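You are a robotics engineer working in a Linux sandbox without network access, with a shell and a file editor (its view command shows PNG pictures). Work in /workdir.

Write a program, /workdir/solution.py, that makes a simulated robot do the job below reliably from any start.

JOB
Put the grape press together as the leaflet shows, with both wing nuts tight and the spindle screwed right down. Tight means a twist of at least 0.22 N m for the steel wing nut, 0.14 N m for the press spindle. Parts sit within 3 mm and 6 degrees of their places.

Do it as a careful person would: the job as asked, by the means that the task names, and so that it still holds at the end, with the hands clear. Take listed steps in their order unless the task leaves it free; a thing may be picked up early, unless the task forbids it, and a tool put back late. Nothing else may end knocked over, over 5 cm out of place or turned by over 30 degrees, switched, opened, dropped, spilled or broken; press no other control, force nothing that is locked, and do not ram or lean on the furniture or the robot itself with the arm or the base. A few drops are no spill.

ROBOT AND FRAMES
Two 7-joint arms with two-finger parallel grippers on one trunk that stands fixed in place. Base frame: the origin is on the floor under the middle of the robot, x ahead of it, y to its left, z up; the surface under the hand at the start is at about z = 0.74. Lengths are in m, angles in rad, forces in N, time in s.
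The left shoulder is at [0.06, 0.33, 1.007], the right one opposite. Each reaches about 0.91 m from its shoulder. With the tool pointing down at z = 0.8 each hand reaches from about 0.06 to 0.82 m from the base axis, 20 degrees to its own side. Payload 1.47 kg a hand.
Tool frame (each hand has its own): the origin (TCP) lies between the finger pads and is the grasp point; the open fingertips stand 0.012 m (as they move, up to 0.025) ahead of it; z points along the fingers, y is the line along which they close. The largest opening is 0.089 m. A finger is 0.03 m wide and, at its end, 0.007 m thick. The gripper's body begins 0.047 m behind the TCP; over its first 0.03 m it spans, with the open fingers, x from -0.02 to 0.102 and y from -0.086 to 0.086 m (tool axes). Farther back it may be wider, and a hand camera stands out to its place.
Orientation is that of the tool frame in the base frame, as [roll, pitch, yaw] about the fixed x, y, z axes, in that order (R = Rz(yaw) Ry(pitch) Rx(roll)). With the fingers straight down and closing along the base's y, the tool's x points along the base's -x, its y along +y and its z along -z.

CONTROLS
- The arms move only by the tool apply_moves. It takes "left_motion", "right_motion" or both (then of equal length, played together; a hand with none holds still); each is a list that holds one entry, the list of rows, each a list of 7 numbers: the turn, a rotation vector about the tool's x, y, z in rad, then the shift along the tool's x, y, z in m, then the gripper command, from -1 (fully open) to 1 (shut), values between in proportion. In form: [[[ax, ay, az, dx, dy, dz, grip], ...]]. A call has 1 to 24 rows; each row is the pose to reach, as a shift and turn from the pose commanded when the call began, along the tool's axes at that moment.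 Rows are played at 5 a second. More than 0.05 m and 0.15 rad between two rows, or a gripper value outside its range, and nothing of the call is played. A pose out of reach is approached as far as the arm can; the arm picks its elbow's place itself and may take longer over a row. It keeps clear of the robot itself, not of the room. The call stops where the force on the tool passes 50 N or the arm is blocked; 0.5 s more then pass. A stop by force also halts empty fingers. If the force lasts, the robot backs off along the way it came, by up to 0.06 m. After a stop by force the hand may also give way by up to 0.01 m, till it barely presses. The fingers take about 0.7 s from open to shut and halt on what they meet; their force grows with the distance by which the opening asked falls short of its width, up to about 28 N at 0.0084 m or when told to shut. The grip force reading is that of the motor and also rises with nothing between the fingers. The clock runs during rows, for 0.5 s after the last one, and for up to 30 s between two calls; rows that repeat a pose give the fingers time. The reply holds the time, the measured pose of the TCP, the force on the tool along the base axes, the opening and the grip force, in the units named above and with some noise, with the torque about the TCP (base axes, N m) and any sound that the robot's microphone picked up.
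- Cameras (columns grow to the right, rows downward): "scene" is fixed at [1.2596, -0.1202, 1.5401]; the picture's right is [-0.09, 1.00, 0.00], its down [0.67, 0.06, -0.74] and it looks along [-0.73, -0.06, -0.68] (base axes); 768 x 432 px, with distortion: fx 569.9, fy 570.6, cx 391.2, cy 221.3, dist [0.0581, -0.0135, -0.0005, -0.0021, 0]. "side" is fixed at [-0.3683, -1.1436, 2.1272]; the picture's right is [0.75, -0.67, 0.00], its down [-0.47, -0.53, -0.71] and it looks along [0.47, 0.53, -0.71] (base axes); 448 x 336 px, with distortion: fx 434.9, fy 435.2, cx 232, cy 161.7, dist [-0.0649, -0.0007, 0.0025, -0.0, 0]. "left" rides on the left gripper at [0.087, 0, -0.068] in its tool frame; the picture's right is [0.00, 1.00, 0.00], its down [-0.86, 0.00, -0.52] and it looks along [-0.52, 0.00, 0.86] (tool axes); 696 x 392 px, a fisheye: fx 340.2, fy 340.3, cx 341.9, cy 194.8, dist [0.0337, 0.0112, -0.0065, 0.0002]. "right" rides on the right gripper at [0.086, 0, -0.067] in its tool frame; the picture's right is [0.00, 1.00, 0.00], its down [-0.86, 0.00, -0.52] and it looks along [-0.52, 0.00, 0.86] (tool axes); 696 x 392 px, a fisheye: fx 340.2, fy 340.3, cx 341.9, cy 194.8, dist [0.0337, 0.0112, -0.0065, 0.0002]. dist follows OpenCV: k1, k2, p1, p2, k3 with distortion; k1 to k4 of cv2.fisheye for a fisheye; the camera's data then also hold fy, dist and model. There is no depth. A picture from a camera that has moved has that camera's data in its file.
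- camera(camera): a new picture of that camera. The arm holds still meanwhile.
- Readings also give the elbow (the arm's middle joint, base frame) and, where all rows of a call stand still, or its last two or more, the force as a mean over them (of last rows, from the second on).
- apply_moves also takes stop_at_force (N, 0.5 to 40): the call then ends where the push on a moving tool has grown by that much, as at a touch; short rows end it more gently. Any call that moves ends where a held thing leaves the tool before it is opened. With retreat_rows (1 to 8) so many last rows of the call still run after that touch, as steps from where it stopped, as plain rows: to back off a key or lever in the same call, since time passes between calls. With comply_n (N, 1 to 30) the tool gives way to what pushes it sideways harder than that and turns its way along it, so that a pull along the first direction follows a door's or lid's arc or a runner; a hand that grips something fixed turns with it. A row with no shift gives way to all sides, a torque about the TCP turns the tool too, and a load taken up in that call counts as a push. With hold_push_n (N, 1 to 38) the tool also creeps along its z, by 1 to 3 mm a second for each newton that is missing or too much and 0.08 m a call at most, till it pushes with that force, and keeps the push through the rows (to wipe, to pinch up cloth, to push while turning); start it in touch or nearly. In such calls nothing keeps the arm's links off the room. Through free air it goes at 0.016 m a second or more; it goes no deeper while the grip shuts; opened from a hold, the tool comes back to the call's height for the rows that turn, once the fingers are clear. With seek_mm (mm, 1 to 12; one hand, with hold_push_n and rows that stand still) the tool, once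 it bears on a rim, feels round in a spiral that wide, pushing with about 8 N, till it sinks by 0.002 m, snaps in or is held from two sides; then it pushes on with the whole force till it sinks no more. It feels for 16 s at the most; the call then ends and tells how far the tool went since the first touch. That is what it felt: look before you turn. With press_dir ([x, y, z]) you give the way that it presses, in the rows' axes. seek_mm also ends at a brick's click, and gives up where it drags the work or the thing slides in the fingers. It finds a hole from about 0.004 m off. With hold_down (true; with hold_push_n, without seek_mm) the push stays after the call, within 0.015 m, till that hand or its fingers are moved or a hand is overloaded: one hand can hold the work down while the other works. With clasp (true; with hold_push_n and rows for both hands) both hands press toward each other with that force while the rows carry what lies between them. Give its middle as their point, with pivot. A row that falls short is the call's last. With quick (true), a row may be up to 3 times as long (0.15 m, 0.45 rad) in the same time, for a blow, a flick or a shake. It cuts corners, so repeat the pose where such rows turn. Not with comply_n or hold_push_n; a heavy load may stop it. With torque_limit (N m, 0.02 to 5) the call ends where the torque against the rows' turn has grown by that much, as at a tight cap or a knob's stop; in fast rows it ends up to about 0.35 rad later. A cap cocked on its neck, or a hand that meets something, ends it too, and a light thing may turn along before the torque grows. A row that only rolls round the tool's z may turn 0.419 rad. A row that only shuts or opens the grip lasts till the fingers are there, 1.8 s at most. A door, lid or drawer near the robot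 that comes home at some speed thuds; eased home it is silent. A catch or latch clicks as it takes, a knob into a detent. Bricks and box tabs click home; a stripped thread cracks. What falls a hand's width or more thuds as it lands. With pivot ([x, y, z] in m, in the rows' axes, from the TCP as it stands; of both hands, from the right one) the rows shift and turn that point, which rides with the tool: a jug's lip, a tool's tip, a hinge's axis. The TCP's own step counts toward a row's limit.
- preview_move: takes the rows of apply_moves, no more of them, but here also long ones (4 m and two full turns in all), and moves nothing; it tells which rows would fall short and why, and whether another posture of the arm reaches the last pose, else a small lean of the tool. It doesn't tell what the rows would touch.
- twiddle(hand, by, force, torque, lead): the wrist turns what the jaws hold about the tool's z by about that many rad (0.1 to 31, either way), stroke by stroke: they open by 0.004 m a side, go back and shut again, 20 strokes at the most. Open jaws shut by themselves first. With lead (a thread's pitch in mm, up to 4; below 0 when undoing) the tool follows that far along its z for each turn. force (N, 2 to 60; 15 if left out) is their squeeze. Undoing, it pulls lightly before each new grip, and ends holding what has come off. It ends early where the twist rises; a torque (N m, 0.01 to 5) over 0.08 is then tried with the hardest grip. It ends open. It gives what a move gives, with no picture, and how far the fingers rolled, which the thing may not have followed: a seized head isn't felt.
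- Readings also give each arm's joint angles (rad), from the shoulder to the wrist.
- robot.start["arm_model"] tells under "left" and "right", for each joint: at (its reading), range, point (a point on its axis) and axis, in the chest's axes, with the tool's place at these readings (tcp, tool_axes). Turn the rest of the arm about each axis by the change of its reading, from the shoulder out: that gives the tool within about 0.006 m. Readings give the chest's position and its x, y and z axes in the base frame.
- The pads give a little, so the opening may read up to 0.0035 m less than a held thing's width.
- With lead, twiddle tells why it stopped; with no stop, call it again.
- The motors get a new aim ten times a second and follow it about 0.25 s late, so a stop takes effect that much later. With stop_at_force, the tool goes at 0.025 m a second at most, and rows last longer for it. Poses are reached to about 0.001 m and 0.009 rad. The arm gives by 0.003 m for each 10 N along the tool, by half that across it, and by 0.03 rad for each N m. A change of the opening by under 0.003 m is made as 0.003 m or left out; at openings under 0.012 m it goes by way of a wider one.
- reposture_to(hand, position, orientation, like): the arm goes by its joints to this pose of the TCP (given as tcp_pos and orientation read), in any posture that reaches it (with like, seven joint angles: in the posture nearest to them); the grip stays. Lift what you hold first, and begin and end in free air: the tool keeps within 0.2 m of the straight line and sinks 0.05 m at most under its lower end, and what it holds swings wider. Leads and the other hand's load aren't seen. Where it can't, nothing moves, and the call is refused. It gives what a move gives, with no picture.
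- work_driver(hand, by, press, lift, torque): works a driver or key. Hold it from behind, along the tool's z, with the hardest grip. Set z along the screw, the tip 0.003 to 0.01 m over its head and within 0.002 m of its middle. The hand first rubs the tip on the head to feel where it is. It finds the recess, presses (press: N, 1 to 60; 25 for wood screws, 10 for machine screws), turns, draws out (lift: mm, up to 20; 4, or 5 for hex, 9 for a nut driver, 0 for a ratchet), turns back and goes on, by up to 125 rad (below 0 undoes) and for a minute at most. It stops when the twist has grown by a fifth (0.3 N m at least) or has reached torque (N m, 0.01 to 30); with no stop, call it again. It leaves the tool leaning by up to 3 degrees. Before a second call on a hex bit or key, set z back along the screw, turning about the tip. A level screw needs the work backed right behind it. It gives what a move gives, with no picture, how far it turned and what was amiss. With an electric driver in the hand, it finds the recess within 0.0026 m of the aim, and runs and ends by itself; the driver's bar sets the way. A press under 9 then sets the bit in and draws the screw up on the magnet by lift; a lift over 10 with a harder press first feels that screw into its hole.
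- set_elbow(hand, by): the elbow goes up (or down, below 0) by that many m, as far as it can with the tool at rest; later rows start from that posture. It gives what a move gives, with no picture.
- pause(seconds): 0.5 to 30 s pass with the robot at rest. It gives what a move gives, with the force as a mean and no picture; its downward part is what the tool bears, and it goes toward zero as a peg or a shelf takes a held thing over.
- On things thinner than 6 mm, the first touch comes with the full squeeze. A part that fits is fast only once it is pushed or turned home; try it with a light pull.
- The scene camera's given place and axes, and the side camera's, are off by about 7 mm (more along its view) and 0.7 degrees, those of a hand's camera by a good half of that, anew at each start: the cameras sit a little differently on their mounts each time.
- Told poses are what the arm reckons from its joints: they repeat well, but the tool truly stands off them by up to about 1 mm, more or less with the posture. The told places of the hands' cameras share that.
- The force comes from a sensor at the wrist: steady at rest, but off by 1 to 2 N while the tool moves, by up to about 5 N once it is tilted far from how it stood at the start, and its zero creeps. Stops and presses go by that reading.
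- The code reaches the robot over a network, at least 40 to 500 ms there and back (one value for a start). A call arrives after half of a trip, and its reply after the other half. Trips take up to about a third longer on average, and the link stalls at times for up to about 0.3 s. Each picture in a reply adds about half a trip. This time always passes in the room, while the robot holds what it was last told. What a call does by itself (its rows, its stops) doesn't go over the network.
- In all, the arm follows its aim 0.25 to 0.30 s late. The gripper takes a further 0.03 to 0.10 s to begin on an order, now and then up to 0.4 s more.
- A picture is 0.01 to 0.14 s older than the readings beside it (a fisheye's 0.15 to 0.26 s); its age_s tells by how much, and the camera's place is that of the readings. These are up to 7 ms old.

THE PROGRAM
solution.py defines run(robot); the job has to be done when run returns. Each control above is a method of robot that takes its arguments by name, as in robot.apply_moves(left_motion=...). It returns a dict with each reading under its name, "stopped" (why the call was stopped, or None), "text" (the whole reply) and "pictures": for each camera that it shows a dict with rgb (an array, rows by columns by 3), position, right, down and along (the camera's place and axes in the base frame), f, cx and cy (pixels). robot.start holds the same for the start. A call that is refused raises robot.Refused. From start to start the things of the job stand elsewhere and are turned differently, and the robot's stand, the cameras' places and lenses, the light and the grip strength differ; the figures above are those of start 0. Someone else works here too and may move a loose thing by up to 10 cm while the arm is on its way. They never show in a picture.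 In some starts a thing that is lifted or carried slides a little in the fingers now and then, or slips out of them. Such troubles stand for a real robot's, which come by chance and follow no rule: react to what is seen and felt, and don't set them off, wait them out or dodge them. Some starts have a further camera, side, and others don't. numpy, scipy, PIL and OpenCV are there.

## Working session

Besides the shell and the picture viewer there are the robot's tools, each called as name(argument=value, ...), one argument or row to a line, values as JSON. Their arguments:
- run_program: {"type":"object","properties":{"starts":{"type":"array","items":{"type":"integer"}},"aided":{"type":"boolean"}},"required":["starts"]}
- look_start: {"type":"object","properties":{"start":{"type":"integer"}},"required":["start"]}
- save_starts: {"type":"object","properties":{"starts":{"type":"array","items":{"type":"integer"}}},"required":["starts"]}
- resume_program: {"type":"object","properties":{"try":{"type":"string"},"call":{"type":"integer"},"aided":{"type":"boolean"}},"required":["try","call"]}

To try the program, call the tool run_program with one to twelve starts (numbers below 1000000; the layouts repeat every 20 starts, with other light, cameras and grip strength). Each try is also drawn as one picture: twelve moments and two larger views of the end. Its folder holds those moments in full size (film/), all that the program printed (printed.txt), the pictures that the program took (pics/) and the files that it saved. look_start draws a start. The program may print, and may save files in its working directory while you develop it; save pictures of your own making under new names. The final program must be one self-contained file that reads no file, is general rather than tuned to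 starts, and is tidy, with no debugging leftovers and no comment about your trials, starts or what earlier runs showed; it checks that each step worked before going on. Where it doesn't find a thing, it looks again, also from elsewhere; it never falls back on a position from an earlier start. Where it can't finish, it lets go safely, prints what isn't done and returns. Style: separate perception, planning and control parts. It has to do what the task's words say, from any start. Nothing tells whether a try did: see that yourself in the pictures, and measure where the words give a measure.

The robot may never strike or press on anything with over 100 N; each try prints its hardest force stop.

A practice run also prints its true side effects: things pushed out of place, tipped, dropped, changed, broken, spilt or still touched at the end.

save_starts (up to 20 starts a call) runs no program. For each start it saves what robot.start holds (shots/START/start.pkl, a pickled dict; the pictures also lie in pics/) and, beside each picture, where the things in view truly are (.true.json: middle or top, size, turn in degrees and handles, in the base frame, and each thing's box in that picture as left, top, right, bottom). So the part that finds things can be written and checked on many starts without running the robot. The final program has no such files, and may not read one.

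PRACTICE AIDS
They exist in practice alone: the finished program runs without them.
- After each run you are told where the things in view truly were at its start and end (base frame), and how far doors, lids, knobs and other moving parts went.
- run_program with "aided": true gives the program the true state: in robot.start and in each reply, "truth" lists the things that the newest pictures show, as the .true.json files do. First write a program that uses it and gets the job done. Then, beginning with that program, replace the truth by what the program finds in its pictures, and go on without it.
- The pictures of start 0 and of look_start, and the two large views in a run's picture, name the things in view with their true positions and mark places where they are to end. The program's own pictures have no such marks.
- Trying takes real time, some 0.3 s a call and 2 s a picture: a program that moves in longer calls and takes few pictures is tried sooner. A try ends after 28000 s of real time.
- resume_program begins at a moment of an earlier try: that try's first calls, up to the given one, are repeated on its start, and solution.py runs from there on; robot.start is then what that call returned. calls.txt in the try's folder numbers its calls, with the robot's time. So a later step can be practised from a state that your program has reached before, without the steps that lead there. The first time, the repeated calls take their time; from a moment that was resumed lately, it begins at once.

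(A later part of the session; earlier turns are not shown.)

```bash
cd /workdir; cat src/p3d_finder.py src/p4a_kinematics.py
```

```text
RESTING = (0.005, 0.005, 0, 0, 0, 0.1)          # how a pose may be off: shifts and turns about level and upright axes
TUMBLED = (0.005, 0.005, 0.005, 0.15, 0.15, 0.15)
SURE, LIKELY, FAINT = 0.5, 0.34, 0.25           # ratings of a pose
WORKPLACE = np.array([(0.24, -0.74), (0.9, 0.6)])


def ranked(rated):
    return sorted(rated, key=lambda entry: -entry[0])


def best(rated):
    """The first in rank of some (rating, pose)."""
    return max(rated, key=lambda entry: entry[0], default=(0.0, np.eye(4)))


def around(point, reach):
    return point[:2] + np.array([[-reach], [reach]])


def level_grid(area, step, height):
    """Points that part an area, given by two corners, into squares no wider than step; and half a square's width."""
    counts = np.ceil((area[1] - area[0]) / step - 1e-6).astype(int)
    widths = (area[1] - area[0]) / counts
    return np.array([(*(area[0] + widths * (np.array(index) + 0.5)), height) for index in np.ndindex(*counts)]), widths.max() / 2


class Finder:
    """Searches some views for things that are not yet in the scene."""

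    def __init__(self, scene, views):
        self.scene = scene
        self.clues = [Clues(view, scene.things) for view in views]

    def enter(self, things):
        self.scene.things += things
        for entry in self.clues:
            entry.explain(things)

    def propose(self, kind, area, cell, rotations, count, rises=(0.0, 0.0)):
        """The likeliest poses in an area, at different places."""
        found, kept = [], []
        centres, half = level_grid(area, 42 * cell, TABLE)
        for centre in centres:
            clues = best_clues(self.clues, level_grid(around(centre, half), half / 2, TABLE + 0.02 + np.mean(rises))[0], 6)
            found += match(kind, clues, centre, half, cell, rotations, rises) if clues else []
        for _, frame in ranked(found)[:300]:
            if len(kept) < count and all(np.abs(carry(frame, kind.bounds) - carry(other, kind.bounds)).max() > 5 * cell for other in kept):
                kept += [] if self.scene.clashes(kind, frame) else [frame]
        return kept

    def rate(self, kind, frame):
        """How well the views bear a pose out: about 0.5 or more for a true one that they show."""
        rates = np.array([entry.rate(kind, frame) for entry in best_clues(self.clues, carry(frame, kind.core), 6)] + [(0, 0, 0)])
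        if not rates[:, 0].any():
            return 0.0
        edges, hue = np.average(rates[:, 1:], 0, rates[:, 0])
        return float(edges * min(1.0, 0.4 + hue))

    def settle(self, kind, frame, clues, doubt):
        frame = self.scene.refine([Thing(kind, frame)], [entry.view for entry in clues], doubt, (4, 3, 2, 1.5))[0][0]
        return 0.0 if self.scene.clashes(kind, frame) else self.rate(kind, frame), frame

    def polish(self, kind, frame, cell, doubt):
        """The best pose close to a rough one, and its rating."""
        clues, middle = best_clues(self.clues, carry(frame, kind.core), 6), carry(frame, kind.middle)
        if not clues:
            return 0.0, frame
        if kind.symmetry > 4 and abs(frame[2, 2]) > 0.99:
            doubt = (*doubt[:5], 0)
        step, rise = min(cell / kind.radius, 0.15), middle[2] - carry(resting(kind, frame[:3, :3]), kind.middle)[2]
        turns = itertools.product(*[(-step, 0, step) if spread else (0,) for spread in doubt[3:]])
        rises = (max(rise - 2 * cell, 0), rise + 2 * cell) if doubt[2] else (rise, rise)
        frame = best(match(kind, clues, middle, 4 * cell, cell / 2, [turned(np.array(by)) @ frame[:3, :3] for by in turns], rises))[1]
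        return self.settle(kind, frame, clues, doubt)

    def at_rest(self, kind, area, count=4, rotations=None):
        """Rated poses on the table, the best first."""
        cell = min(0.0025 + 0.02 * kind.radius, 0.006)
        frames = self.propose(kind, area, cell, rotations or kind.resting_turns(min(1.6 * cell / kind.radius, 0.3)), count)
        return ranked(self.polish(kind, frame, cell, RESTING) for frame in frames)

    def tumbled(self, kind, area, height, count=4):
        """Rated poses of any sort, up to a height over the table, the best first."""
        cell = 0.003 + 0.03 * kind.radius
        frames = self.propose(kind, area, cell, kind.all_turns(2.5 * cell), count, (0, height))
        return ranked(self.polish(kind, frame, cell, TUMBLED) for frame in frames)

    def on_axis(self, kind, frame, low, high, any_turn):
        """The rated pose of an upright thing that stands between low and high over frame, perhaps turned about its axis."""
        clues, height = best_clues(self.clues, carry(frame, kind.core), 6), frame[2, 3] - TABLE
        if not clues:
            return 0.0, frame
        rotations = kind.resting_turns(0.08, [UPRIGHT]) if any_turn else [turned(Z * yaw_of(frame))]
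        frame = best(match(kind, clues, frame[:3, 3], 0, 0.0012, rotations, (height + low, height + high)))[1]
        return self.settle(kind, frame, clues, (0.0005, 0.0005, 0.002, 0.005, 0.005, 0.05))

    def anywhere(self, kind, area, enough=SURE):
        """The best rated pose in an area: at rest on the table, or else leaning on something close to such a pose."""
        rated = self.at_rest(kind, area)
        if kind.grips and (kind.shanks or best(rated)[0] < enough):
            rated += [entry for _, frame in rated[:2] for entry in self.tumbled(kind, around(carry(frame, kind.middle), 0.035), 0.03, 3)]
        return best(rated)


# ======================================================================================================================
# Perception: the whole table, the cameras' mounts, and things that have moved
# ======================================================================================================================

INVENTORY = (FULL_RACK, FULL_RACK, HOOP, PLATE, YOKE, STAND, LEAFLET, COLLAR, COLLAR, SPINDLE, NUT, NUT)


def align_mounts(clues, frame):
    """Sets the mounts so that all views agree on the base. Gives its pose."""
    marks, seen = few(BASE.skin, 12), []
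    for entry in clues:
        points = carry(frame, BASE.core)
        if entry.sees(points, entry.view.project(points)).mean() > 0.7:
            turns = [turned(Z * yaw) @ frame[:3, :3] for yaw in (-0.04, 0, 0.04)]
            own = best(match(BASE, [entry], carry(frame, BASE.middle), 0.02, 0.002, turns, (-0.016, 0.016)))[1]
            seen.append((entry.view, entry.view.project(carry(own, marks))))
    mounts = list(dict.fromkeys(view.mount for view, _ in seen))

    def adopt(values):
        for mount, error in zip(mounts, values[3:].reshape(-1, 6)):
            mount.error = error * mount.doubt
        return shift(*values[:2] / 100) @ frame @ turn(Z, values[2] / 10)

    def misses(values):
        points = carry(adopt(values), marks)
        return np.concatenate([(view.project(points) - pixels).ravel() / 3 for view, pixels in seen] + [values[3:]])

    return adopt(least_squares(misses, np.zeros(3 + 6 * len(mounts)), loss="soft_l1").x) if seen else frame


def calibrate(scene, views):
    """Fits the mounts and the large parts to the views, all at once."""
    things = [thing for thing in scene.things if thing.kind in (BASE, HOOP, PLATE, YOKE)]
    mounts = list(dict.fromkeys(view.mount for view in views))
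    for thing, (frame, _) in zip(things, scene.refine(things, views, RESTING, (4, 3, 2, 1.5, 1, 1), mounts)):
        thing.frame = frame


def find_base(scene, views):
    """Finds the base in views whose mounts are not yet known, and the mounts by it. Tells whether it did."""
    finder = Finder(scene, views)
    for frame in finder.propose(BASE, WORKPLACE, 0.006, BASE.resting_turns(0.08), 3):
        frame = align_mounts(finder.clues, frame)
        spout = level_grid(around(-0.108 * X, 0.008), 0.004, 0.03)[0]
        frame = max((frame, frame @ turn(Z, math.pi)),
                    key=lambda side: sum(entry.sample(carry(side, spout), 1)[:, BINS + RED].mean() for entry in finder.clues))
        trial = Scene([Thing(BASE, frame)])
        calibrate(trial, views)
        if finder.rate(BASE, trial.base.frame) > LIKELY:
            scene.things += trial.things
            return True
    return False


def take_stock(scene, views, kinds):
    """Adds things of these kinds to the scene. Gives the kinds that the views do not show."""
    finder, missing = Finder(scene, views), []
    for kind in kinds:
        if kind is LEAFLET:
            behind = scene.base.frame[:2, 3] + np.array([(0.2, -0.3), (0.45, 0.3)])
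            rating, frame = best(finder.at_rest(kind, behind, 6, [turned(Z * yaw) for yaw in np.arange(-0.7, 0.7, 0.035)]))
        else:
            rating, frame = finder.anywhere(kind, WORKPLACE, LIKELY)
        note("  stock", kind.name, "%.2f" % rating, frame[:3, 3], "%.2f" % yaw_of(frame), frame[2, :3])
        if rating < (0.6 if kind is LEAFLET else 1) * LIKELY:
            missing.append(kind)
        elif kind is FULL_RACK:
            finder.enter([Thing(RACK, frame)] + [Thing(STAVE, frame @ slot) for slot in SLOTS])
        else:
            finder.enter([Thing(kind, frame)])
    scene.note_ground()
    return missing


def follow_carriers(scene, views, point, carriers):
    """Finds those of the carriers that are near a point anew, each as one piece with what it carries."""
    for carrier in carriers:
        if np.linalg.norm((carrier.middle - point)[:2]) < carrier.kind.radius + 0.02:
            parts = [carrier, *scene.riders(carrier)]
            whole = Kind("whole", [solid for part in parts for solid in placed(part.kind.solids, inverse(carrier.frame) @ part.frame)],
                         carrier.kind.hue)
            finder = Finder(scene.without(*parts), views)
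            rating, frame = finder.polish(whole, carrier.frame, 0.003, RESTING)
            if rating < LIKELY:
                turns = [turned(Z * yaw) @ carrier.frame[:3, :3] for yaw in np.arange(-0.8, 0.81, 0.05)]
                rating, frame = best([(rating, frame)] + finder.at_rest(whole, around(carrier.middle, 0.11), 3, turns))
            note("  carrier", carrier.kind.name, "%.2f" % rating, 1000 * (frame - carrier.frame)[:3, 3])
            if rating > FAINT:
                scene.move(carrier, frame)


def find_closely(scene, view, thing):
    """The rated pose of a thing that should be about where it was. A stave in a rack is placed by the whole rack."""
    if any(thing in scene.riders(rack) for rack in scene.of(RACK)):
        follow_carriers(scene, [view], thing.middle, scene.of(RACK))
        return Finder(scene.without(thing), [view]).rate(thing.kind, thing.frame), thing.frame
    finder, pivot = Finder(scene.without(thing), [view]), pose(thing.middle)
    yaws = (0, -0.35, 0.35) if thing.kind.symmetry < 4 and thing.kind.girth < 0.03 else (0,)
    return best(finder.polish(thing.kind, pivot @ turn(Z, yaw) @ inverse(pivot) @ thing.frame, 0.002, RESTING) for yaw in yaws)


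def find_near(scene, views, thing):
    """The best rated pose of a thing that was last at its pose in the scene, and may have been moved or dropped."""
    kind, finder = thing.kind, Finder(scene.without(thing), views)
    height = float(carry(thing.frame, kind.skin)[:, 2].min()) - TABLE
    rated = finder.at_rest(kind, around(thing.middle, 0.125))
    if best(rated)[0] < SURE or kind.shanks:
        rated += [finder.polish(kind, thing.frame, 0.003, TUMBLED)]
        rated += finder.tumbled(kind, around(thing.middle, 0.09), min(max(height, 0.04), 0.16), 6)
    return best(rated)


def find_in_hand(view, kind, held):
    """A held thing's pose in the tool's frame. It may have slid or swung between the pads since it was at held."""
    down, pads = unit(-view.tool[2, :3] * (1, 0, 1)), shift(z=0.018)
    rated = []
    for slide, swing in itertools.product((0, 0.003, 0.006), (0, -0.05, 0.05, -0.12, 0.12, -0.2, 0.2)):
        start = pose(down * slide) @ pads @ turn(Y, swing)
        body = Body(placed(kind.solids, inverse(pads) @ held), start, (0.0003, 0.00002, 0.0005, 0.001, 0.008, 0.01), in_hand=True, step=0.001)
        fit([(body, view)], (5, 3, 2, 1.5))
        rated.append((body.support - 0.03 * bool(slide or swing) - 0.2 * abs(swing), body.frame @ inverse(pads) @ held))
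        if rated[0][0] > 0.9:
            break
    return best(rated)


# ======================================================================================================================
# Planning: what the arms reach
# ======================================================================================================================

def facing(position, heading, lean=0.0):
    """A tool pose with the fingers down and the camera looking along heading; lean swings the fingers that way."""
    return pose(position, turned(Z * heading) @ turned(-Y * lean) @ np.diag([-1.0, 1.0, -1.0]))


def heading_of(tool):
    return math.atan2(-tool[0, 1], tool[1, 1])


class Kinematics:
    """An arm's joints, from the model that the robot gives."""

    def __init__(self, model, chest):
        self.at = np.array(model["at"], float)
        self.range = np.array(model["range"], float)
        self.points = carry(chest, model["point"])
        self.axes = unit(np.array(model["axis"], float) @ chest[:3, :3].T)
        self.tool = chest @ pose(model["tcp"], np.array(model["tool_axes"], float).T)
        self.shoulder = self.points[0]
        self.sense = float(np.sign(self.axes[0, 2]))
        self.length = float(np.sum(np.linalg.norm(np.diff(self.points[[1, 3, 5]], axis=0), axis=1)))
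        wrist = carry(inverse(self.tool), self.points[5])
        self.hand_length, self.wrist_offset = -wrist[2], math.hypot(wrist[0], wrist[1])

    def slack(self, tool):
        """How far the arm is from being stretched out at this pose."""
        shoulder = carry(inverse(tool), self.shoulder)
        return self.length - math.hypot(math.hypot(shoulder[0], shoulder[1]) - self.wrist_offset, shoulder[2] + self.hand_length)

    def forward(self, joints):
        """The tool's pose, and each joint's point and axis."""
        frame, points, axes = np.eye(4), np.zeros((7, 3)), np.zeros((7, 3))
        for index, rotation in enumerate(Rotation.from_rotvec(self.axes * (joints - self.at)[:, None]).as_matrix()):
            point = self.points[index]
            points[index], axes[index] = carry(frame, point), frame[:3, :3] @ self.axes[index]
            frame = frame @ pose(point - rotation @ point, rotation)
        return frame @ self.tool, points, axes

    def solve(self, tool):
        """Joint angles that reach the pose with the elbow up, or None."""
        out = tool[:3, 3] - 0.25 * tool[:3, 2] - self.shoulder
        joints = np.array([self.sense * math.atan2(out[1], out[0]), 0.1, 0, 1.7, 0, 1.4, 0])
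        start = self.forward(joints)[0]
        joints[6] = self.sense * wrap(heading_of(start) - heading_of(tool))
        free = [0, 1, 3, 4, 5, 6]
        for _ in range(25):
            frame, points, axes = self.forward(joints)
            miss = np.r_[tool[:3, 3] - frame[:3, 3], 0.3 * rotation_vector(tool[:3, :3] @ frame[:3, :3].T)]
            if np.linalg.norm(miss) < 3e-4:
                joints[6] = wrap(joints[6])
                return joints
            slopes = np.c_[np.cross(axes, frame[:3, 3] - points), 0.3 * axes][free].T
            step = slopes.T @ np.linalg.solve(slopes @ slopes.T + 1e-4 * np.eye(6), miss)
            joints[free] += step * min(1.0, 0.6 / np.abs(step).max())
        return None

    def roll(self, joints):
        """How far the last joint is turned about the tool's z."""
        return self.sense * joints[6]

    def cramped(self, joints):
        return min(np.min(joints - self.range[:, 0]), np.min(self.range[:, 1] - joints)) < 0.2

    def drawn_in(self, tool, bend=0.0):
        """The pose, drawn toward the shoulder as far as the arm needs."""
        way = turned(Z * bend) @ unit((self.shoulder - tool[:3, 3]) * (1, 1, 0))
        for _ in range(12):
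            lack = 0.008 - self.slack(tool)
            if lack < 0.001:
                break
            tool = pose(way * lack) @ tool
        return tool

    def bearing(self, point):
        return math.atan2(point[1] - self.shoulder[1], point[0] - self.shoulder[0])

    def swing(self, start, goal):
        """Poses from start to goal, in half rows, turning whichever way round the wrist allows."""
        states = []
        for frame in (start, goal):
            tilt = unit(np.cross(-Z, frame[:3, 2])) * math.acos(np.clip(-frame[2, 2], -1, 1))
            bearing = self.bearing(frame[:3, 3] - self.hand_length * frame[:3, 2])
            heading = bearing + math.pi + wrap(heading_of(turned(-tilt) @ frame[:3, :3]) - bearing - math.pi)
            states.append(np.r_[frame[:3, 3], tilt, heading])
        change = states[1] - states[0]
        rows = max(1, math.ceil(max(np.linalg.norm(change[:3]) / 0.04, np.linalg.norm(change[3:]) / 0.135)))
        return [pose(state[:3], turned(state[3:6])) @ facing((0, 0, 0), state[6]) for state in np.linspace(*states, 2 * rows + 1)]
```

```bash
cd /workdir; cat src/p4b_planner.py src/p5a_arm.py
```

```text
# ======================================================================================================================
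# Planning: grips, places to put things down, and ways that keep clear
# ======================================================================================================================

HOVER = 0.05                # how far the hand stands over a grip before it goes down
REGRIP_COST = 4.0


def lowest(frame, boxes):
    """The height over the table of the lowest corner of boxes that are given in a frame."""
    return float(carry(frame, boxes[:, CORNERS, np.arange(3)])[..., 2].min()) - TABLE


def arched(heights):
    """The lowest profile over the heights that has no dip."""
    heights = np.array(heights)
    for start, end in itertools.combinations(range(len(heights)), 2):
        heights[start:end] = np.maximum(heights[start:end], heights[start] + (heights[end] - heights[start]) * np.arange(end - start) / (end - start))
    return heights


class Obstacles:
    """The surfaces of things, as points."""

    def __init__(self, things):
        points = np.concatenate([carry(thing.frame, thing.kind.skin) for thing in things] + [np.zeros((1, 3))])
        self.points = points[np.argsort(points[:, 2])]

    def above(self, height):
        return self.points[np.searchsorted(self.points[:, 2], height):]

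    def room(self, frame, boxes, enough):
        """The least distance, up to enough, from boxes that are given in a frame."""
        points = carry(inverse(frame), self.above(TABLE + lowest(frame, boxes) - enough))
        points = points[np.all((points > boxes[:, 0].min(0) - enough) & (points < boxes[:, 1].max(0) + enough), 1)]
        for low, high in boxes:
            outside = np.maximum(low - points, points - high)
            outside = outside[outside.max(1) < enough]
            if len(outside):
                enough = min(enough, float(np.min(np.linalg.norm(np.maximum(outside, 0), axis=1) + np.minimum(outside.max(1), 0))))
        return enough

    def lift(self, frame, boxes, margin):
        """How far boxes that are given in a frame have to be raised to pass over everything with a margin."""
        floor = lowest(frame, boxes)
        lift, points = max(margin - floor, 0.0), self.above(TABLE + floor - margin)
        corners = carry(frame, boxes[:, CORNERS, np.arange(3)]).reshape(-1, 3)[:, :2]
        points = points[np.all((points[:, :2] > corners.min(0) - 1.5 * margin) & (points[:, :2] < corners.max(0) + 1.5 * margin), 1)]
        points, up = carry(inverse(frame), points), np.where(np.abs(frame[2, :3]) < 1e-6, 1e-6, frame[2, :3])
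        for low, high in boxes if len(points) else ():
            first, second = (points - low + margin) / up, (points - high - margin) / up
            leave = np.maximum(first, second).min(1)
            lift = leave[leave > np.minimum(first, second).max(1)].max(initial=lift)
        return float(lift)

    def forearm_room(self, joint_points):
        balls = np.linspace(joint_points[5], joint_points[3], 5)
        points = self.above(balls[:, 2].min() - 0.1)
        return float(np.linalg.norm(points[:, None] - balls, axis=2).min(initial=1.0)) - 0.065


class Move:
    """An arm takes a thing by a grip and puts it at goal. turn tells which of the thing's like sides the grip is on."""

    def __init__(self, thing, arm, grip, turn, goal, final, cost):
        self.thing, self.arm, self.grip, self.turn, self.goal, self.final, self.cost = thing, arm, grip, turn, goal, final, cost


class Shove:
    """An arm slides a thing along the table by some way, with shut fingers that go from start to end."""

    def __init__(self, thing, arm, start, end, way, cost):
        self.thing, self.arm, self.start, self.end, self.way, self.cost = thing, arm, start, end, way, cost


class Planner:
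    """Chooses arms, grips and ways. failures are the tool's poses at which something went wrong."""

    def __init__(self, arms, scene):
        self.arms, self.scene = arms, scene
        self.failures = []

    def slack(self, point):
        """For each arm, how easily it reaches a point from above."""
        return [arm.kinematics.slack(facing(point, 0)) for arm in self.arms]

    def hardest(self, seats):
        """The seat that is farthest out: it is filled while there is most room around it."""
        return min(seats, key=lambda seat: max(self.slack((self.scene.base.frame @ seat.place)[:3, 3])))

    def tipping(self, tool, pivot):
        """The arm that best reaches a pose, and the least outward tilt about a pivot that it needs for that."""
        arm = self.arms[int(np.argmax(self.slack(tool[:3, 3])))]
        across = np.cross(turned(Z * arm.kinematics.bearing(pivot)) @ X, Z)
        tilts = [pose(pivot, turned(across * angle)) @ pose(-pivot) for angle in np.arange(0, 0.121, 0.01)]
        return arm, next((tilt for tilt in tilts if arm.kinematics.slack(shift(z=0.03) @ tilt @ tool) > 0.008), tilts[-1])

    def goal(self, seat):
        """The pose in which a thing is let go over its seat."""
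        frame = self.scene.base.frame @ shift(z=seat.drop) @ seat.place
        return self.tipping(frame @ seat.thread.grip.tool, frame[:3, 3])[1] @ frame if seat.thread else frame

    def winding(self, frame, grip):
        """The arm and the tool's pose for screwing on a thing, with the wrist wound back; None where it is out of reach."""
        tool = frame @ grip.tool
        arm, tilt = self.tipping(tool, carry(tool, Z * fingertip(grip.width)))
        joints = arm.kinematics.solve(tilt @ tool)
        if joints is None:
            return arm, None
        beyond = arm.kinematics.roll(joints) + 0.65
        return arm, tilt @ tool @ turn(Z, wrap(beyond, math.pi) - beyond)

    def obstacles(self, without=None):
        return Obstacles([thing for thing in self.scene.things if thing is not without])

    @staticmethod
    def posture_cost(kinematics, tool, obstacles):
        """How awkward the pose is for the arm: infinite where it is out of reach."""
        joints = kinematics.solve(tool)
        if joints is None or abs(joints[6]) > 2.55 or abs(joints[4]) > 2.0 or joints[5] < 0.2 or joints[3] > 2.85:
            return math.inf
        if obstacles.forearm_room(kinematics.forward(joints)[1]) < 0.01:
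            return math.inf
        return 0.08 * joints[6] ** 2 + 2 * max(abs(joints[6]) - 2.0, 0) + 0.3 * joints[4] ** 2 + 2 * max(0.5 - joints[5], 0)

    def cost(self, arm, tool, grip, obstacles):
        """What it costs to have the hand at a grip: infinite where it cannot come down there."""
        slack = min(arm.kinematics.slack(shift(z=rise) @ tool) for rise in (0, 0.03))
        if slack < 0.004 or tool[2, 2] > -0.5:
            return math.inf
        boxes = hand_boxes(grip.opening, fingertip(grip.width))
        if lowest(tool, boxes) < 0.0005 or lowest(tool, boxes[8:]) < 0.008:
            return math.inf
        fingers = obstacles.room(tool, boxes[[0, 1, 4, 5]], 0.008)
        if fingers < 0.0005:
            return math.inf
        hand = obstacles.room(tool, boxes[[2, 3, 6, 7, *range(8, len(boxes))]], 0.02)
        if hand < 0.002:
            return math.inf
        failures = sum(np.abs(tool - other)[:3, 3].max() < 0.006 and np.abs(tool - other).max() < 0.15 for other in self.failures)
        return (self.posture_cost(arm.kinematics, tool, obstacles) + 2 * max(1 - slack / 0.03, 0) ** 2 + 2 * failures ** 2
                + 2 * (1 - fingers / 0.008) ** 2 + 2 * (1 - hand / 0.02) ** 2)

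    def options(self, kind, frame, obstacles, holds, setting_down=False):
        """For each (arm, grip) that can be at a thing in this pose: the least cost, and the thing's turn for it."""
        found = {}
        for arm, grip in holds:
            cant = grip.cant if setting_down and frame[2, 2] > 0.9 else np.eye(4)
            cost, index = min((self.cost(arm, frame @ like @ cant @ grip.tool, grip, obstacles), index)
                              for index, like in enumerate(kind.turns))
            if cost < math.inf:
                found[arm, grip] = cost, kind.turns[index]
        return found

    def free_spots(self, kind, obstacles, count=8):
        """Places on the table with room around them, apart from one another."""
        grid = np.array([point[:2] for point in level_grid(WORKPLACE, 0.02, TABLE)[0] if self.scene.on_ground(point, 0.015)])
        room = cKDTree(obstacles.points[:, :2]).query(grid)[0] - kind.radius
        far = np.min([np.linalg.norm(grid - arm.kinematics.shoulder[:2], axis=1) for arm in self.arms], 0)
        merit = np.where(room > 0.015, np.minimum(room, 0.07) - 0.15 * np.abs(far - 0.5), -np.inf)
        spots = []
        while len(spots) < count and merit.max() > -np.inf:
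            spots.append(grid[merit.argmax()])
            merit[np.linalg.norm(grid - spots[-1], axis=1) < 0.09] = -np.inf
        return spots

    def rests(self, kind, obstacles):
        """Poses in which a thing may be put down between two grips."""
        frames = []
        for (x, y), rest in itertools.product(self.free_spots(kind, obstacles), kind.rests):
            span = 2 * math.pi / (len(kind.turns) if rest[2, 2] > 0.9 else 1)
            middle = carry(rest, kind.middle)
            frames += [shift(x, y, TABLE) @ turn(Z, yaw) @ shift(-middle[0], -middle[1]) @ rest
                       for yaw in np.arange(0, span - 1e-6, math.pi / 4)]
        return frames

    def next_move(self, things, goal, final_grips):
        """The first move on the best way for one of the things to its goal, by way of the table where it has to be."""
        kind = things[0].kind
        holds = list(itertools.product(self.arms, kind.grips + kind.shank_grips(things[0].frame)))
        obstacles = self.obstacles(things[0] if len(things) == 1 else None)
        onward = {hold: (cost, goal @ like, True) for hold, (cost, like)
                  in self.options(kind, goal, obstacles, [hold for hold in holds if hold[1] in final_grips]).items()}
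        takes = [(thing, self.options(kind, thing.frame, self.obstacles(thing), holds)) for thing in things]

        def best():
            moves = [Move(thing, *hold, like, *onward[hold][1:], cost + hold[1].cost + onward[hold][0])
                     for thing, options in takes for hold, (cost, like) in options.items() if hold in onward]
            return min(moves, key=lambda move: move.cost, default=None)

        if onward and (best() is None or best().cost > 2 * REGRIP_COST):
            stations, newest = self.rests(kind, obstacles), list(onward)
            for last in (False, True):
                wanted = [hold for hold in holds if not last or any(hold in options for _, options in takes)]
                newest = self.lead_back(kind, stations, obstacles, onward, newest, wanted)
        return best()

    def parking_spot(self, arm, kind, grip):
        """A pose on the table in which an arm can put down what it holds by this grip, or None."""
        obstacles = self.obstacles()
        spots = [(cost, frame @ like) for frame in self.rests(kind, obstacles)
                 for cost, like in self.options(kind, frame, obstacles, [(arm, grip)], True).values()]
        return min(spots, key=lambda spot: spot[0], default=(0, None))[1]

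    def lead_back(self, kind, stations, obstacles, onward, holds, wanted):
        """Adds to onward the wanted holds that can put the thing down where one of the given holds can take it up."""
        ways = []
        for frame in stations:
            costs = [cost + hold[1].cost + onward[hold][0] for hold, (cost, _) in self.options(kind, frame, obstacles, holds).items()]
            if costs:
                ways.append((REGRIP_COST + min(costs), frame))
        added = set()
        for rest, frame in sorted(ways, key=lambda way: way[0]):
            hopeful = [hold for hold in wanted if rest + 0.5 < onward.get(hold, (math.inf,))[0]]
            for hold, (cost, like) in self.options(kind, frame, obstacles, hopeful, True).items():
                if cost + rest < onward.get(hold, (math.inf,))[0]:
                    onward[hold] = cost + rest, frame @ like, False
                    added.add(hold)
        return [hold for hold in wanted if hold in added]

    def shove(self, things):
        """The best way to slide one of the things to where it can be gripped, or None."""
        shoves, everything = [], self.obstacles()
        for thing in things:
            kind, others, points = thing.kind, self.obstacles(thing), carry(thing.frame, thing.kind.skin)
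            for heading, length in itertools.product(np.arange(16) * math.pi / 8, (0.025, 0.05, 0.08)):
                way, across = turned(Z * heading).T[:2]
                frames = [pose(way * length * share) @ thing.frame for share in (0.33, 0.67, 1)]
                if any(self.scene.clashes(kind, frame, thing) for frame in frames) or not self.scene.on_ground(carry(frames[-1], kind.middle), 0):
                    continue
                holds = itertools.product(self.arms, kind.grips + kind.shank_grips(frames[-1]))
                onward = [cost + grip.cost for (_, grip), (cost, _) in self.options(kind, frames[-1], others, holds).items()]
                for arm, aside, lean, side in itertools.product(self.arms, (0, -0.3, 0.3), (0, 0.25, 0.5), (1, -1)) if onward else ():
                    lane = thing.middle + across * aside * kind.radius
                    behind = ((points - lane) @ way)[np.abs((points - lane) @ across) < 0.016].min(initial=0) - 0.018 - 0.02 * lean
                    outward = np.cross(turned(Z * arm.kinematics.bearing(lane)) @ X, Z)
                    start = pose(lane + way * behind, turned(outward * lean)) @ turn(Z, heading + side * math.pi / 2) @ SHOVING.tool
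                    start = shift(z=points[:, 2].min() - TABLE + 0.002 - lowest(start, hand_boxes(0, fingertip(0))[:2])) @ start
                    end = pose(way * (length + 0.011)) @ start
                    cost = self.cost(arm, start, SHOVING, everything) + min(onward) + 6 * abs(aside) + 2 * lean + 10 * length
                    if cost < math.inf:
                        shoves.append(Shove(thing, arm, start, end, way * length, cost + self.cost(arm, end, SHOVING, others)))
        return min((shove for shove in shoves if shove.cost < math.inf), key=lambda shove: shove.cost, default=None)

    @staticmethod
    def hand_parts(arm, load):
        """The boxes of the hand, as it is and as it will be, and of its load; each set with its frame in the tool's."""
        parts = [(np.eye(4), hand_boxes(opening, fingertip(min(opening, 0.03)))) for opening in {arm.opening, max(arm.opening, arm.asked_opening)}]
        return parts + ([(load.frame, load.kind.bounds[None])] if load else [])

    def viewpoint(self, arm, target, distance, heading, floor, load=None):
        """A pose from which the camera has the target just clear of the fingers, with the hand floor over the table at least."""
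        kinematics, obstacles, ahead = arm.kinematics, self.obstacles(), turned(Z * heading) @ X
        upright = facing(ahead * (0.087 - 0.34 * distance) + Z * (0.94 * distance - 0.068), heading)
        across = np.cross(turned(Z * kinematics.bearing(target)) @ X, Z)
        for tilt in np.arange(0, 0.61, 0.05):
            tool = pose(target, turned(across * tilt)) @ upright
            if kinematics.slack(tool) > 0.012:
                break
        for _ in range(4):
            tool = kinematics.drawn_in(tool)
            tool = shift(z=max(max(floor - lowest(tool @ offset, boxes), obstacles.lift(tool @ offset, boxes, 0.03))
                               for offset, boxes in self.hand_parts(arm, load))) @ tool
        return kinematics.drawn_in(tool)

    def way(self, arm, goal, load=None):
        """Poses that take the hand and its load over whatever stands between it and goal."""
        obstacles, kinematics, parts = self.obstacles(), arm.kinematics, self.hand_parts(arm, load)

        def room(tool):
            return min(obstacles.room(tool @ offset, boxes, 0.012) for offset, boxes in parts)

        track, best = kinematics.swing(arm.aim, goal), None
        wanted = min(room(arm.aim), room(goal)) - 0.002
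        for margin, bend in itertools.product((0.022, 0.012, 0.006), (0, 0.7, -0.7)):
            poses = [kinematics.drawn_in(tool, bend) for tool in track]
            for _ in range(5):
                lifts = [max(obstacles.lift(tool @ offset, boxes, margin) for offset, boxes in parts) for tool in poses]
                if max(lifts) < 0.002:
                    break
                heights = arched([tool[2, 3] + lift for tool, lift in zip(poses, lifts)])
                poses = [kinematics.drawn_in(shift(z=height - tool[2, 3]) @ tool, bend) for tool, height in zip(track, heights)]
            ends = between(arm.aim, poses[0], 0.01) + between(poses[-1], goal, 0.01)
            merit = min(min(map(room, ends)) - wanted, 0.004 - max(lifts), min(map(kinematics.slack, poses)))
            if best is None or merit > best[0]:
                best = merit, [arm.aim, poses[0], *poses[::2], poses[-1], goal]
            if merit >= 0:
                break
        return [tool for start, end in zip(best[1], best[1][1:]) for tool in between(start, end, 0.047, 0.145)]


# ======================================================================================================================
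# Control: moving an arm
# ======================================================================================================================

class Trouble(Exception):
    """A step did not go as planned."""


class Arm:
    """One arm with its hand and camera. aim is the commanded pose of the tool, tool the measured one."""

    def __init__(self, robot, side):
        start = robot.start
        self.robot, self.side = robot, side
        self.kinematics = Kinematics(start["arm_model"][side], pose(start["chest position"], np.array(start["chest axes"]).T))
        self.mount = Mount()
        self.asked_opening = FULL_OPENING
        self.bias, self.pairs = np.zeros(3), []
        self.note(start)
        self.aim = self.tool

    def note(self, reply):
        side = self.side
        self.reading = pose(reply[side + "_tcp_pos"], Rotation.from_euler("xyz", reply[side + "_orientation"]).as_matrix())
        self.tool = pose(self.bias) @ self.reading
        self.joints = np.array(reply[side + "_joint angles"], float)
        self.roll = self.kinematics.roll(self.joints)
        self.opening = float(reply[side + "_width"])
        self.force = np.array(reply.get(side + "_mean force", reply[side + "_wrist_force"]), float)
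        self.torque = np.array(reply[side + "_ft_torque"], float)
        self.stopped = reply["stopped"]
        self.short = any(key.startswith(side + " hand out of reach") for key in reply)
        self.reply = reply

    def play(self, poses, **options):
        """Runs the tool through the poses. Tells whether it got to the end."""
        poses, grip = list(poses), np.clip(1 - 2 * self.asked_opening / FULL_OPENING, -1, 1)
        while poses:
            rows, back = [], inverse(self.aim)
            for step in (back @ entry for entry in poses[:24]):
                rotation = rotation_vector(step)
                if rows and np.linalg.norm(rotation) > 2.9:
                    break
                rows.append([float(value) for value in (*rotation, *step[:3, 3], grip)])
            self.note(self.robot.apply_moves(**{self.side + "_motion": [rows]}, **options))
            if self.stopped or self.short:
                self.aim = self.tool
                return False
            self.aim, poses = poses[len(rows) - 1], poses[len(rows):]
        return True

    def set_opening(self, opening):
        self.asked_opening = opening
        self.play([self.aim] * 2)

    def reposture(self, goal):
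        """Goes to the pose by the joints, into the posture with the elbow up."""
        joints = self.kinematics.solve(goal)
        self.note(self.robot.reposture_to(hand=self.side, position=[float(value) for value in goal[:3, 3]], like=joints.tolist(),
                                          orientation=Rotation.from_matrix(goal[:3, :3]).as_euler("xyz").tolist()))
        self.aim = self.tool

    def look(self):
        """Takes a picture. The camera's place is the finest reading of the tool's pose, so aim is set by it."""
        picture = self.robot.camera(camera=self.side)["pictures"][self.side]
        told = told_place(picture)
        self.pairs.append((self.reading, told))
        self.aim = self.tool = told @ inverse(self.camera_on_tool())
        return View(picture, self.mount, self.tool, placed(finger_screens(self.opening), self.tool))

    def camera_on_tool(self):
        """The camera's told place in the tool's frame, set apart from the steady bias of the tool's readings."""
        slopes = np.concatenate([np.c_[tool[:3, :3], np.eye(3)] for tool, _ in self.pairs] + [np.eye(6)[3:] * 0.5])
        offsets = np.concatenate([(camera - tool)[:3, 3] for tool, camera in self.pairs] + [np.zeros(3)])
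        place, self.bias = np.linalg.lstsq(slopes, offsets, rcond=None)[0].reshape(2, 3)
        return pose(place, Rotation.from_matrix([tool[:3, :3].T @ camera[:3, :3] for tool, camera in self.pairs]).mean().as_matrix())
```

```bash
cd /workdir; cat src/p5b_handling.py src/p6_job.py
```

```text
# ======================================================================================================================
# Control: looking, taking, carrying, setting down and screwing
# ======================================================================================================================

TOUCH = 5.0                 # the force at which a guarded move stops
CLEAR = 0.028               # how far the hand rises to come clear of a grip
STROKE_END = 1.25           # the wrist's roll at which a screwing stroke ends
ALOFT = TABLE + 0.34        # the tool's height at which the arm may go by its joints


class Hands:
    """Both arms, one at work at a time. Its load is not in the scene, and has its pose in the tool's frame."""

    def __init__(self, arms, scene):
        self.arms, self.scene, self.planner = arms, scene, Planner(arms, scene)
        self.arm, self.load, self.grip = arms[0], None, None

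    @staticmethod
    def parking(arm):
        return facing((0.4, math.copysign(0.55, arm.kinematics.shoulder[1]), ALOFT), math.pi)

    def make_ready(self):
        for arm in self.arms:
            arm.reposture(self.parking(arm))

    def park(self):
        """Takes the hand up and aside, and sets the arm into its plain posture."""
        arm = self.arm
        if arm.tool[2, 3] < ALOFT - 0.01:
            aloft = arm.kinematics.drawn_in(facing((*arm.tool[:2, 3], ALOFT), heading_of(arm.tool)))
            if not self.move(self.planner.way(arm, aloft, self.load)) and arm.tool[2, 3] < ALOFT - 0.08:
                raise Trouble("the %s arm does not come up" % arm.side)
        arm.reposture(self.parking(arm))

    def use(self, arm):
        if arm is not self.arm:
            self.park()
        self.arm = arm

    def over(self, tool, rise):
        return self.arm.kinematics.drawn_in(shift(z=rise) @ tool)

    def move(self, poses, **options):
        """Runs the tool through the poses, and notices a load that slips out. Tells whether it got to the end."""
        through = self.arm.play(poses, **options)
        if self.load and ("left the tool" in (self.arm.stopped or "") or self.arm.opening < 0.4 * self.grip.width):
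            raise Trouble("the %s slipped out of the fingers" % self.unload().kind.name)
        return through

    def travel(self, goal):
        """Goes to a pose over whatever is in the way; by way of the parking place if the arm has twisted itself."""
        arm = self.arm
        if arm.kinematics.cramped(arm.joints) or (abs(arm.joints[2]) > 1.1 and not self.load):
            note("    re-park", arm.side, arm.joints)
            self.park()
        if not self.move(self.planner.way(arm, goal, self.load) + [goal] * 2):
            raise Trouble("the %s arm did not get through" % arm.side)

    def free(self):
        """Puts down what the hand holds, and takes it up from wherever a move has left it."""
        arm = self.arm
        if self.load:
            spot = self.planner.parking_spot(arm, self.load.kind, self.grip)
            return self.let_go() if spot is None else self.set_down(spot)
        if arm.asked_opening == 0:
            arm.set_opening(max(arm.opening + 2 * GAP, 0.02))
        if arm.tool[2, 3] < TABLE + 0.25:
            arm.play(between(arm.aim, self.over(arm.aim, CLEAR)), stop_at_force=3 * TOUCH)

    def look(self):
        view = self.arm.look()
        view.screens += placed(self.load.kind.solids, view.tool @ self.load.frame) if self.load else []
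        return view

    def look_at(self, target, distance, heading, floor):
        self.travel(self.planner.viewpoint(self.arm, target, distance, heading, floor, self.load))
        return self.look()

    def look_around(self, target, arm=None):
        """Three views of a point from close by."""
        self.use(arm or self.arms[int(np.argmax(self.planner.slack(target)))])
        if not self.load:
            self.arm.asked_opening = FULL_OPENING
        ahead = self.arm.kinematics.bearing(target) + math.pi
        return [self.look_at(target, 0.24, ahead + swing, 0.12) for swing in (-2.1, 0, 2.1)]

    def sweep(self, offset):
        """Views of the whole table, from over the tallest thing on it."""
        views = []
        for arm, rows in zip(self.arms, ((0.42, 0.2, -0.02), (-0.54, -0.32, -0.1))):
            self.use(arm)
            arm.asked_opening, swing = FULL_OPENING, math.copysign(math.pi / 2, arm.kinematics.shoulder[1])
            for index, (heading, x) in enumerate(((math.pi + swing, 0.56), (math.pi, 0.62), (math.pi - swing, 0.56))):
                views += [self.look_at(np.array([x, y, TABLE]) + offset, 0.39, heading, 0.28) for y in rows[::(-1) ** index]]
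        return views

    def come_down(self, tool, slow):
        """Goes straight down to the pose, slowly for the last stretch. Gives how far above it a touch stopped the hand."""
        top = max(self.arm.aim[2, 3] - tool[2, 3] - 0.01, slow)
        rises = np.r_[np.arange(top, slow + 0.002, -0.01), np.linspace(slow, 0, 1 + math.ceil(slow / 0.0025)), 0]
        poses = [self.arm.aim] + [self.over(tool, rise) if rise > CLEAR else shift(z=rise) @ tool for rise in rises]
        self.move([step for start, end in zip(poses, poses[1:]) for step in between(start, end)], stop_at_force=TOUCH)
        return self.arm.tool[2, 3] - tool[2, 3]

    def pinch(self, tool, grip, name):
        """Comes down to a grip and shuts the fingers on it."""
        arm = self.arm
        gap = self.come_down(tool, 0.012)
        if gap < 0.003:
            if arm.stopped:
                self.move([shift(z=0.0015) @ arm.aim])
            arm.set_opening(0.0)
        note("    pinch gap %.4f width %.4f" % (gap, arm.opening), arm.force)
        if gap >= 0.003 or abs(arm.opening - grip.width) > min(0.003, 0.6 * grip.width):
            self.planner.failures.append(tool)
            raise Trouble("the fingers did not get hold of the " + name)

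    def take(self, move):
        """Looks at the thing from over it, grips it and lifts it clear."""
        thing, grip = move.thing, move.grip
        self.use(move.arm)
        self.arm.asked_opening = grip.opening
        self.travel(self.over(thing.frame @ move.turn @ grip.tool, HOVER))
        rating, frame = find_closely(self.scene, self.look(), thing)
        note("  take", thing.kind.name, self.arm.side, "grip", grip in thing.kind.grips and thing.kind.grips.index(grip), "cost %.1f rating %.2f" % (move.cost, rating), "moved", 1000 * (frame - thing.frame)[:3, 3], "t", self.arm.reply["time"], "j3 %.1f" % self.arm.joints[2], "call", self.arm.robot.n)
        if rating < FAINT:
            self.planner.failures.append(thing.frame @ move.turn @ grip.tool)
            raise Trouble("the %s is not where it was" % thing.kind.name)
        thing.frame = frame
        self.pinch(frame @ move.turn @ grip.tool, grip, thing.kind.name)
        self.scene.things.remove(thing)
        self.load, self.grip, thing.frame = thing, grip, inverse(grip.tool)
        self.move([self.over(self.arm.aim, CLEAR)])
        if thing.kind.shanks:
            self.see_load()

    def unload(self):
        thing, self.load = self.load, None
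        thing.frame = self.arm.tool @ thing.frame
        self.scene.things.append(thing)
        return thing

    def let_go(self):
        """Opens the fingers and draws them back: along themselves, where they come from the side."""
        arm = self.arm
        self.unload()
        arm.set_opening(self.grip.opening)
        away = [arm.aim @ shift(z=-0.04)] if arm.aim[2, 2] > -0.77 else [self.over(arm.aim, rise) for rise in (CLEAR / 2, HOVER)]
        self.move(away + away[-1:])

    def hold_over(self, goal, rise):
        self.travel(self.over(goal @ inverse(self.load.frame), rise))
        return self.see_load()

    def see_load(self):
        """Sees how the load sits in the fingers. Gives the view."""
        view = self.arm.look()
        support, frame = find_in_hand(view, self.load.kind, self.load.frame)
        note("    in hand %.2f" % support, 1000 * (frame - inverse(self.grip.tool))[:3, 3], rotation_vector(frame @ self.grip.tool))
        if support > 0.4:
            self.load.frame = frame
        view.screens += placed(self.load.kind.solids, view.tool @ self.load.frame)
        return view

    def set_down(self, goal):
        """Puts the load on the table."""
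        canted = goal @ self.grip.cant if goal[2, 2] > 0.9 else goal
        self.hold_over(canted, 0.03)
        gap = self.come_down(shift(z=-0.0015) @ canted @ inverse(self.load.frame), 0.008)
        note("    set down gap %.4f" % gap, self.arm.force)
        thing = self.load
        self.let_go()
        thing.frame = goal

    def insert(self, goal, seat):
        """Puts the load into its seat, feeling for the opening where it catches."""
        arm, base = self.arm, self.scene.base
        place = inverse(base.frame) @ goal
        for enough in (0.65, 0.45, 0.45):
            view = self.hold_over(base.frame @ place, seat.rise)
            frame, support = self.scene.refine([base], [view], (0.002, 0.002, 0.0003, 0, 0, 0.005), (3, 2, 1.5, 1))[0]
            note("    base %.2f" % support, 1000 * (frame - base.frame)[:3, 3])
            if support < enough or apart(frame, base.frame) > 0.003:
                follow_carriers(self.scene, self.look_around(base.middle, arm), base.middle, [base])
                continue
            self.scene.move(base, shift(z=TABLE - frame[2, 3]) @ frame)
            tool = shift(z=-0.001) @ frame @ place @ inverse(self.load.frame)
            gap, seated = self.come_down(tool, seat.mouth + 0.004), max(seat.mouth / 2, 0.004)
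            note("    lowered gap %.4f" % gap, arm.force)
            if seated < gap < seat.mouth + 0.005:
                self.move([arm.aim] * 2, hold_push_n=TOUCH, seek_mm=seat.seek_mm, press_dir=(-arm.aim[2, :3]).tolist())
                arm.aim, gap = arm.tool, arm.tool[2, 3] - tool[2, 3]
                if gap > 0.002:
                    gap = self.come_down(shift(z=-gap) @ arm.tool, min(gap, seat.mouth))
                note("    sought gap %.4f" % gap, arm.force)
            if gap <= seated:
                return self.let_go()
            self.move([self.over(arm.aim, 0.01)])
        raise Trouble("the %s does not go into its place" % self.load.kind.name)

    def shove(self, shove):
        """Slides a thing along the table with shut fingers."""
        self.use(shove.arm)
        self.arm.asked_opening = 0.0
        self.travel(self.over(shove.start, HOVER))
        self.planner.failures.append(shove.start)
        gap = self.come_down(shove.start, 0.012)
        note("  shove", shove.thing.kind.name, shove.way, "gap %.4f" % gap)
        if gap < 0.004:
            rise = shift(z=gap + 0.001 if self.arm.stopped else 0)
            self.move(between(self.arm.aim, rise @ shove.start) + between(rise @ shove.start, rise @ shove.end, 0.005), stop_at_force=2 * TOUCH)
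            shove.thing.frame = pose(shove.way) @ shove.thing.frame
        self.move([self.over(pose(-0.006 * unit(shove.way)) @ self.arm.aim, rise) for rise in (0.002, CLEAR)])

    def screw(self, thing, seat, tool):
        """Turns a thing down its thread, half a turn at a time, till it is tight. Tells whether it got tight."""
        arm, thread = self.arm, seat.thread
        height = (inverse(self.scene.base.frame @ seat.place) @ thing.frame)[2, 3]
        for stroke in range(8 + math.ceil(2 * max(height, 0) / thread.pitch)):
            self.move([tool] * 2) if stroke else self.come_down(tool, 0.012)
            force, torque = arm.force, arm.torque
            arm.set_opening(0.0)
            if abs(arm.opening - thread.grip.width) > 0.003:
                raise Trouble("the fingers did not get hold of the " + thing.kind.name)
            angle = max(STROKE_END - arm.roll, 0.5)
            rows = math.ceil(angle / (0.4 if height > 2 * thread.pitch else 0.14))
            sink = thread.pitch * angle / (2 * math.pi)
            pressed = tool @ shift(z=sink + 0.0003)
            through = self.move([pressed @ turn(Z, angle * row / rows) for row in range(rows + 1)], torque_limit=0.1)
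            note("    stroke %d h %.4f w %.4f" % (stroke, height, arm.opening), arm.force - force, arm.torque - torque, "j7 %.2f" % arm.roll, through)
            if not through and self.tighten(thread.twist, torque):
                arm.set_opening(thread.opening)
                return True
            rolled = wrap(rotation_vector(inverse(tool) @ arm.aim)[2] - angle / 2) + angle / 2
            sink = min(thread.pitch * rolled / (2 * math.pi), max(height, 0))
            side = np.clip(0.00007 * (arm.force - force) * (1, 1, 0), -0.001, 0.001) if through and angle > 2 else np.zeros(3)
            back = math.pi if arm.roll - math.pi > -2.2 else 0.0
            tool, height = pose(side - Z * sink) @ tool @ turn(Z, rolled - back), height - sink
            arm.set_opening(thread.opening)
            self.move(arm.aim @ turn(Z, -back * row / 8) for row in range(1, 9))
            arm.asked_opening = thread.grip.opening
        return False

    def tighten(self, twist, zero):
        """Turns on in small steps till the twist is reached, or the wrist has to wind back. Tells which."""
        arm, felt = self.arm, 0.0
        while felt < twist and arm.roll < STROKE_END + 0.9:
            if not self.move([arm.aim @ turn(Z, np.clip((twist - felt) / 1.5, 0.03, 0.12))] * 3):
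                raise Trouble("the wrist does not turn on")
            felt = float((zero - arm.torque) @ arm.aim[:3, 2])
            note("      twist %.2f j7 %.2f w %.4f" % (felt, arm.roll, arm.opening))
        return felt >= twist


# ======================================================================================================================
# The job
# ======================================================================================================================

ATTEMPTS = 14               # moves and recoveries that one part may take


class Job:
    """Finds the parts and fits them, step by step."""

    def __init__(self, robot):
        self.scene, self.steps, self.refused = Scene(), leaflet_steps(), robot.Refused
        self.hands = Hands([Arm(robot, side) for side in ("left", "right")], self.scene)
        self.planner = self.hands.planner
        self.thing = None

    def survey(self):
        """Finds all things, looking again from elsewhere for those that do not show, and sets the cameras' mounts."""
        scene, hands, views, missing = self.scene, self.hands, [], INVENTORY
        hands.make_ready()
        for offset in (np.zeros(3), np.array([0.1, 0.1, 0]), np.array([-0.1, -0.1, 0])):
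            views += hands.sweep(offset)
            if scene.of(BASE) or find_base(scene, views):
                missing = take_stock(scene, views, missing)
            if not missing:
                break
        if not scene.of(BASE):
            raise Trouble("the base is not to be seen")
        for arm in hands.arms[::-1]:
            views += hands.look_around(scene.base.frame[:3, 3] + Z * POCKET_MOUTH, arm)
        calibrate(scene, views)
        note("base", scene.base.frame[:3, 3], "%.4f" % yaw_of(scene.base.frame), [arm.mount.error for arm in hands.arms], "t", hands.arm.reply["time"])

    def assemble(self):
        for step in self.steps:
            while not all(seat.done for seat in step):
                self.fill(self.planner.hardest([seat for seat in step if not seat.done]))

    def fill(self, seat):
        """Works on a seat till its part sits there, and is tight if it has a thread."""
        troubled = False
        for _ in range(ATTEMPTS):
            try:
                if troubled:
                    troubled = self.recover(seat)
                elif seat.thing:
                    self.screw(seat)
                else:
                    self.advance(seat)
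            except (Trouble, self.refused) as trouble:
                note("TROUBLE", trouble, "call", self.hands.arm.robot.n)
                print("Trouble:", trouble)
                troubled = True
            if not troubled: snapshot(self)
            if seat.done:
                return
        raise Trouble("the %s could not be fitted" % seat.kind.name)

    def advance(self, seat):
        """Makes the next move that brings a part to the seat."""
        hands, things = self.hands, self.scene.loose(seat.kind)
        if not things:
            self.thing = None
            return self.search(seat.kind)
        move = self.planner.next_move(things, self.planner.goal(seat), seat.grips)
        doubtful = [thing for thing in ([move.thing] if move else things) if not thing.seen_close and (seat.thread or not move)]
        if doubtful:
            self.thing = doubtful[0]
            return self.locate(seat)
        if not move:
            shove = self.planner.shove(things)
            self.thing = shove.thing if shove else things[0]
            if not shove:
                raise Trouble("no grip reaches the " + seat.kind.name)
            hands.shove(shove)
            return self.locate(seat)
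        self.thing = move.thing
        hands.take(move)
        if not move.final:
            return hands.set_down(move.goal)
        hands.insert(move.goal, seat)
        if not self.see_seated(seat, [hands.look()], LIKELY):
            raise Trouble("the %s is not seen in its place" % seat.kind.name)

    def see_seated(self, seat, views, enough):
        """Enters the part as fitted if the views show it in the seat, or on its thread. Tells whether they do."""
        thing, base = self.thing, self.scene.base.frame
        higher = seat.thread.travel + 0.003 if seat.thread else 0.0
        finder = Finder(self.scene.without(thing), views)
        rating, frame = finder.on_axis(seat.kind, base @ seat.place, -0.002, seat.drop + seat.mouth + 0.005, bool(seat.thread))
        note("    seated? %.2f" % rating, 1000 * (inverse(base @ seat.place) @ frame)[:3, 3], rotation_vector(inverse(base @ seat.place) @ frame))
        thing.fitted = rating > enough and seat.holds(inverse(base) @ frame, higher)
        seat.thing = thing if thing.fitted else None
        if thing.fitted:
            offset = inverse(base @ seat.place) @ frame
            thing.frame = base @ seat.place @ (shift(z=offset[2, 3]) @ turn(Z, yaw_of(offset)) if seat.thread else UPRIGHT)
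            seat.done = not seat.thread or (seat.tight and seat.holds(inverse(base) @ frame))
        return thing.fitted

    def screw(self, seat):
        """Screws down the part that stands on the seat's thread, and sees that it is down."""
        hands, self.thing, seat.tight = self.hands, seat.thing, False
        for last in (False, True):
            arm, tool = self.planner.winding(seat.thing.frame, seat.thread.grip)
            if tool is None:
                raise Trouble("no arm reaches the " + seat.kind.name)
            hands.use(arm)
            arm.asked_opening = seat.thread.grip.opening
            if last:
                seat.tight = hands.screw(seat.thing, seat, tool)
                hands.move([hands.over(arm.aim, rise) for rise in (CLEAR, HOVER, HOVER, HOVER)])
            else:
                hands.travel(hands.over(tool, HOVER))
            if not self.see_seated(seat, [hands.look()], LIKELY):
                raise Trouble("the %s is not seen on its thread" % seat.kind.name)

    def recover(self, seat):
        """Frees the hand, and finds the part that it worked on anew."""
        self.hands.free()
        if self.thing and self.thing.kind is seat.kind and not (self.thing.fitted and self.thing is not seat.thing):
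            self.locate(seat)

    def locate(self, seat):
        """Finds the part at hand from close by; if it is not near where it was, it is lost and will be searched for."""
        scene, thing, place = self.scene, self.thing, self.scene.base.frame @ seat.place
        at_seat = apart(pose(thing.middle), place) < 0.05 + seat.kind.radius
        target = np.r_[thing.middle[:2], place[2, 3] if at_seat else TABLE + 0.02]
        views = self.hands.look_around(target)
        scene.things.remove(thing)
        follow_carriers(scene, views, target, scene.of(BASE) + scene.of(RACK))
        rating, frame = find_near(scene, views, thing)
        note("  located", thing.kind.name, "%.2f" % rating, frame[:3, 3], "up", frame[2, :3], "was", thing.frame[:3, 3], "t", self.hands.arm.reply["time"])
        scene.things.append(thing)
        thing.frame, thing.fitted, thing.seen_close, seat.thing = frame, False, True, None
        if not (at_seat and self.see_seated(seat, views, max(rating - 0.08, LIKELY))) and rating < LIKELY:
            scene.things.remove(thing)
            self.thing = None

    def search(self, kind):
        """Looks over the whole table for a part that is lost."""
        if take_stock(self.scene, self.hands.sweep(np.zeros(3)), [kind]):
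            raise Trouble("the %s is not to be seen" % kind.name)

    def finish(self):
        """Puts down what is held, takes the hands away and tells what is not done."""
        hands = self.hands
        for action in (hands.free, hands.park):
            try:
                action()
            except (Trouble, self.refused) as trouble:
                print("Trouble:", trouble)
        left = [seat.kind.name for step in self.steps for seat in step if not seat.done]
        print("Not done: " + ", ".join("%d x %s" % (left.count(name), name) for name in dict.fromkeys(left)) if left
              else "The press is put together.")


def run(robot):
    robot = Logged(robot)
    job = Job(robot)
    try:
        restore(job) if STATE else job.survey()
        snapshot(job)
        job.assemble()
    except (Trouble, robot.Refused) as trouble:
        print("Giving up:", trouble)
    job.finish()
```

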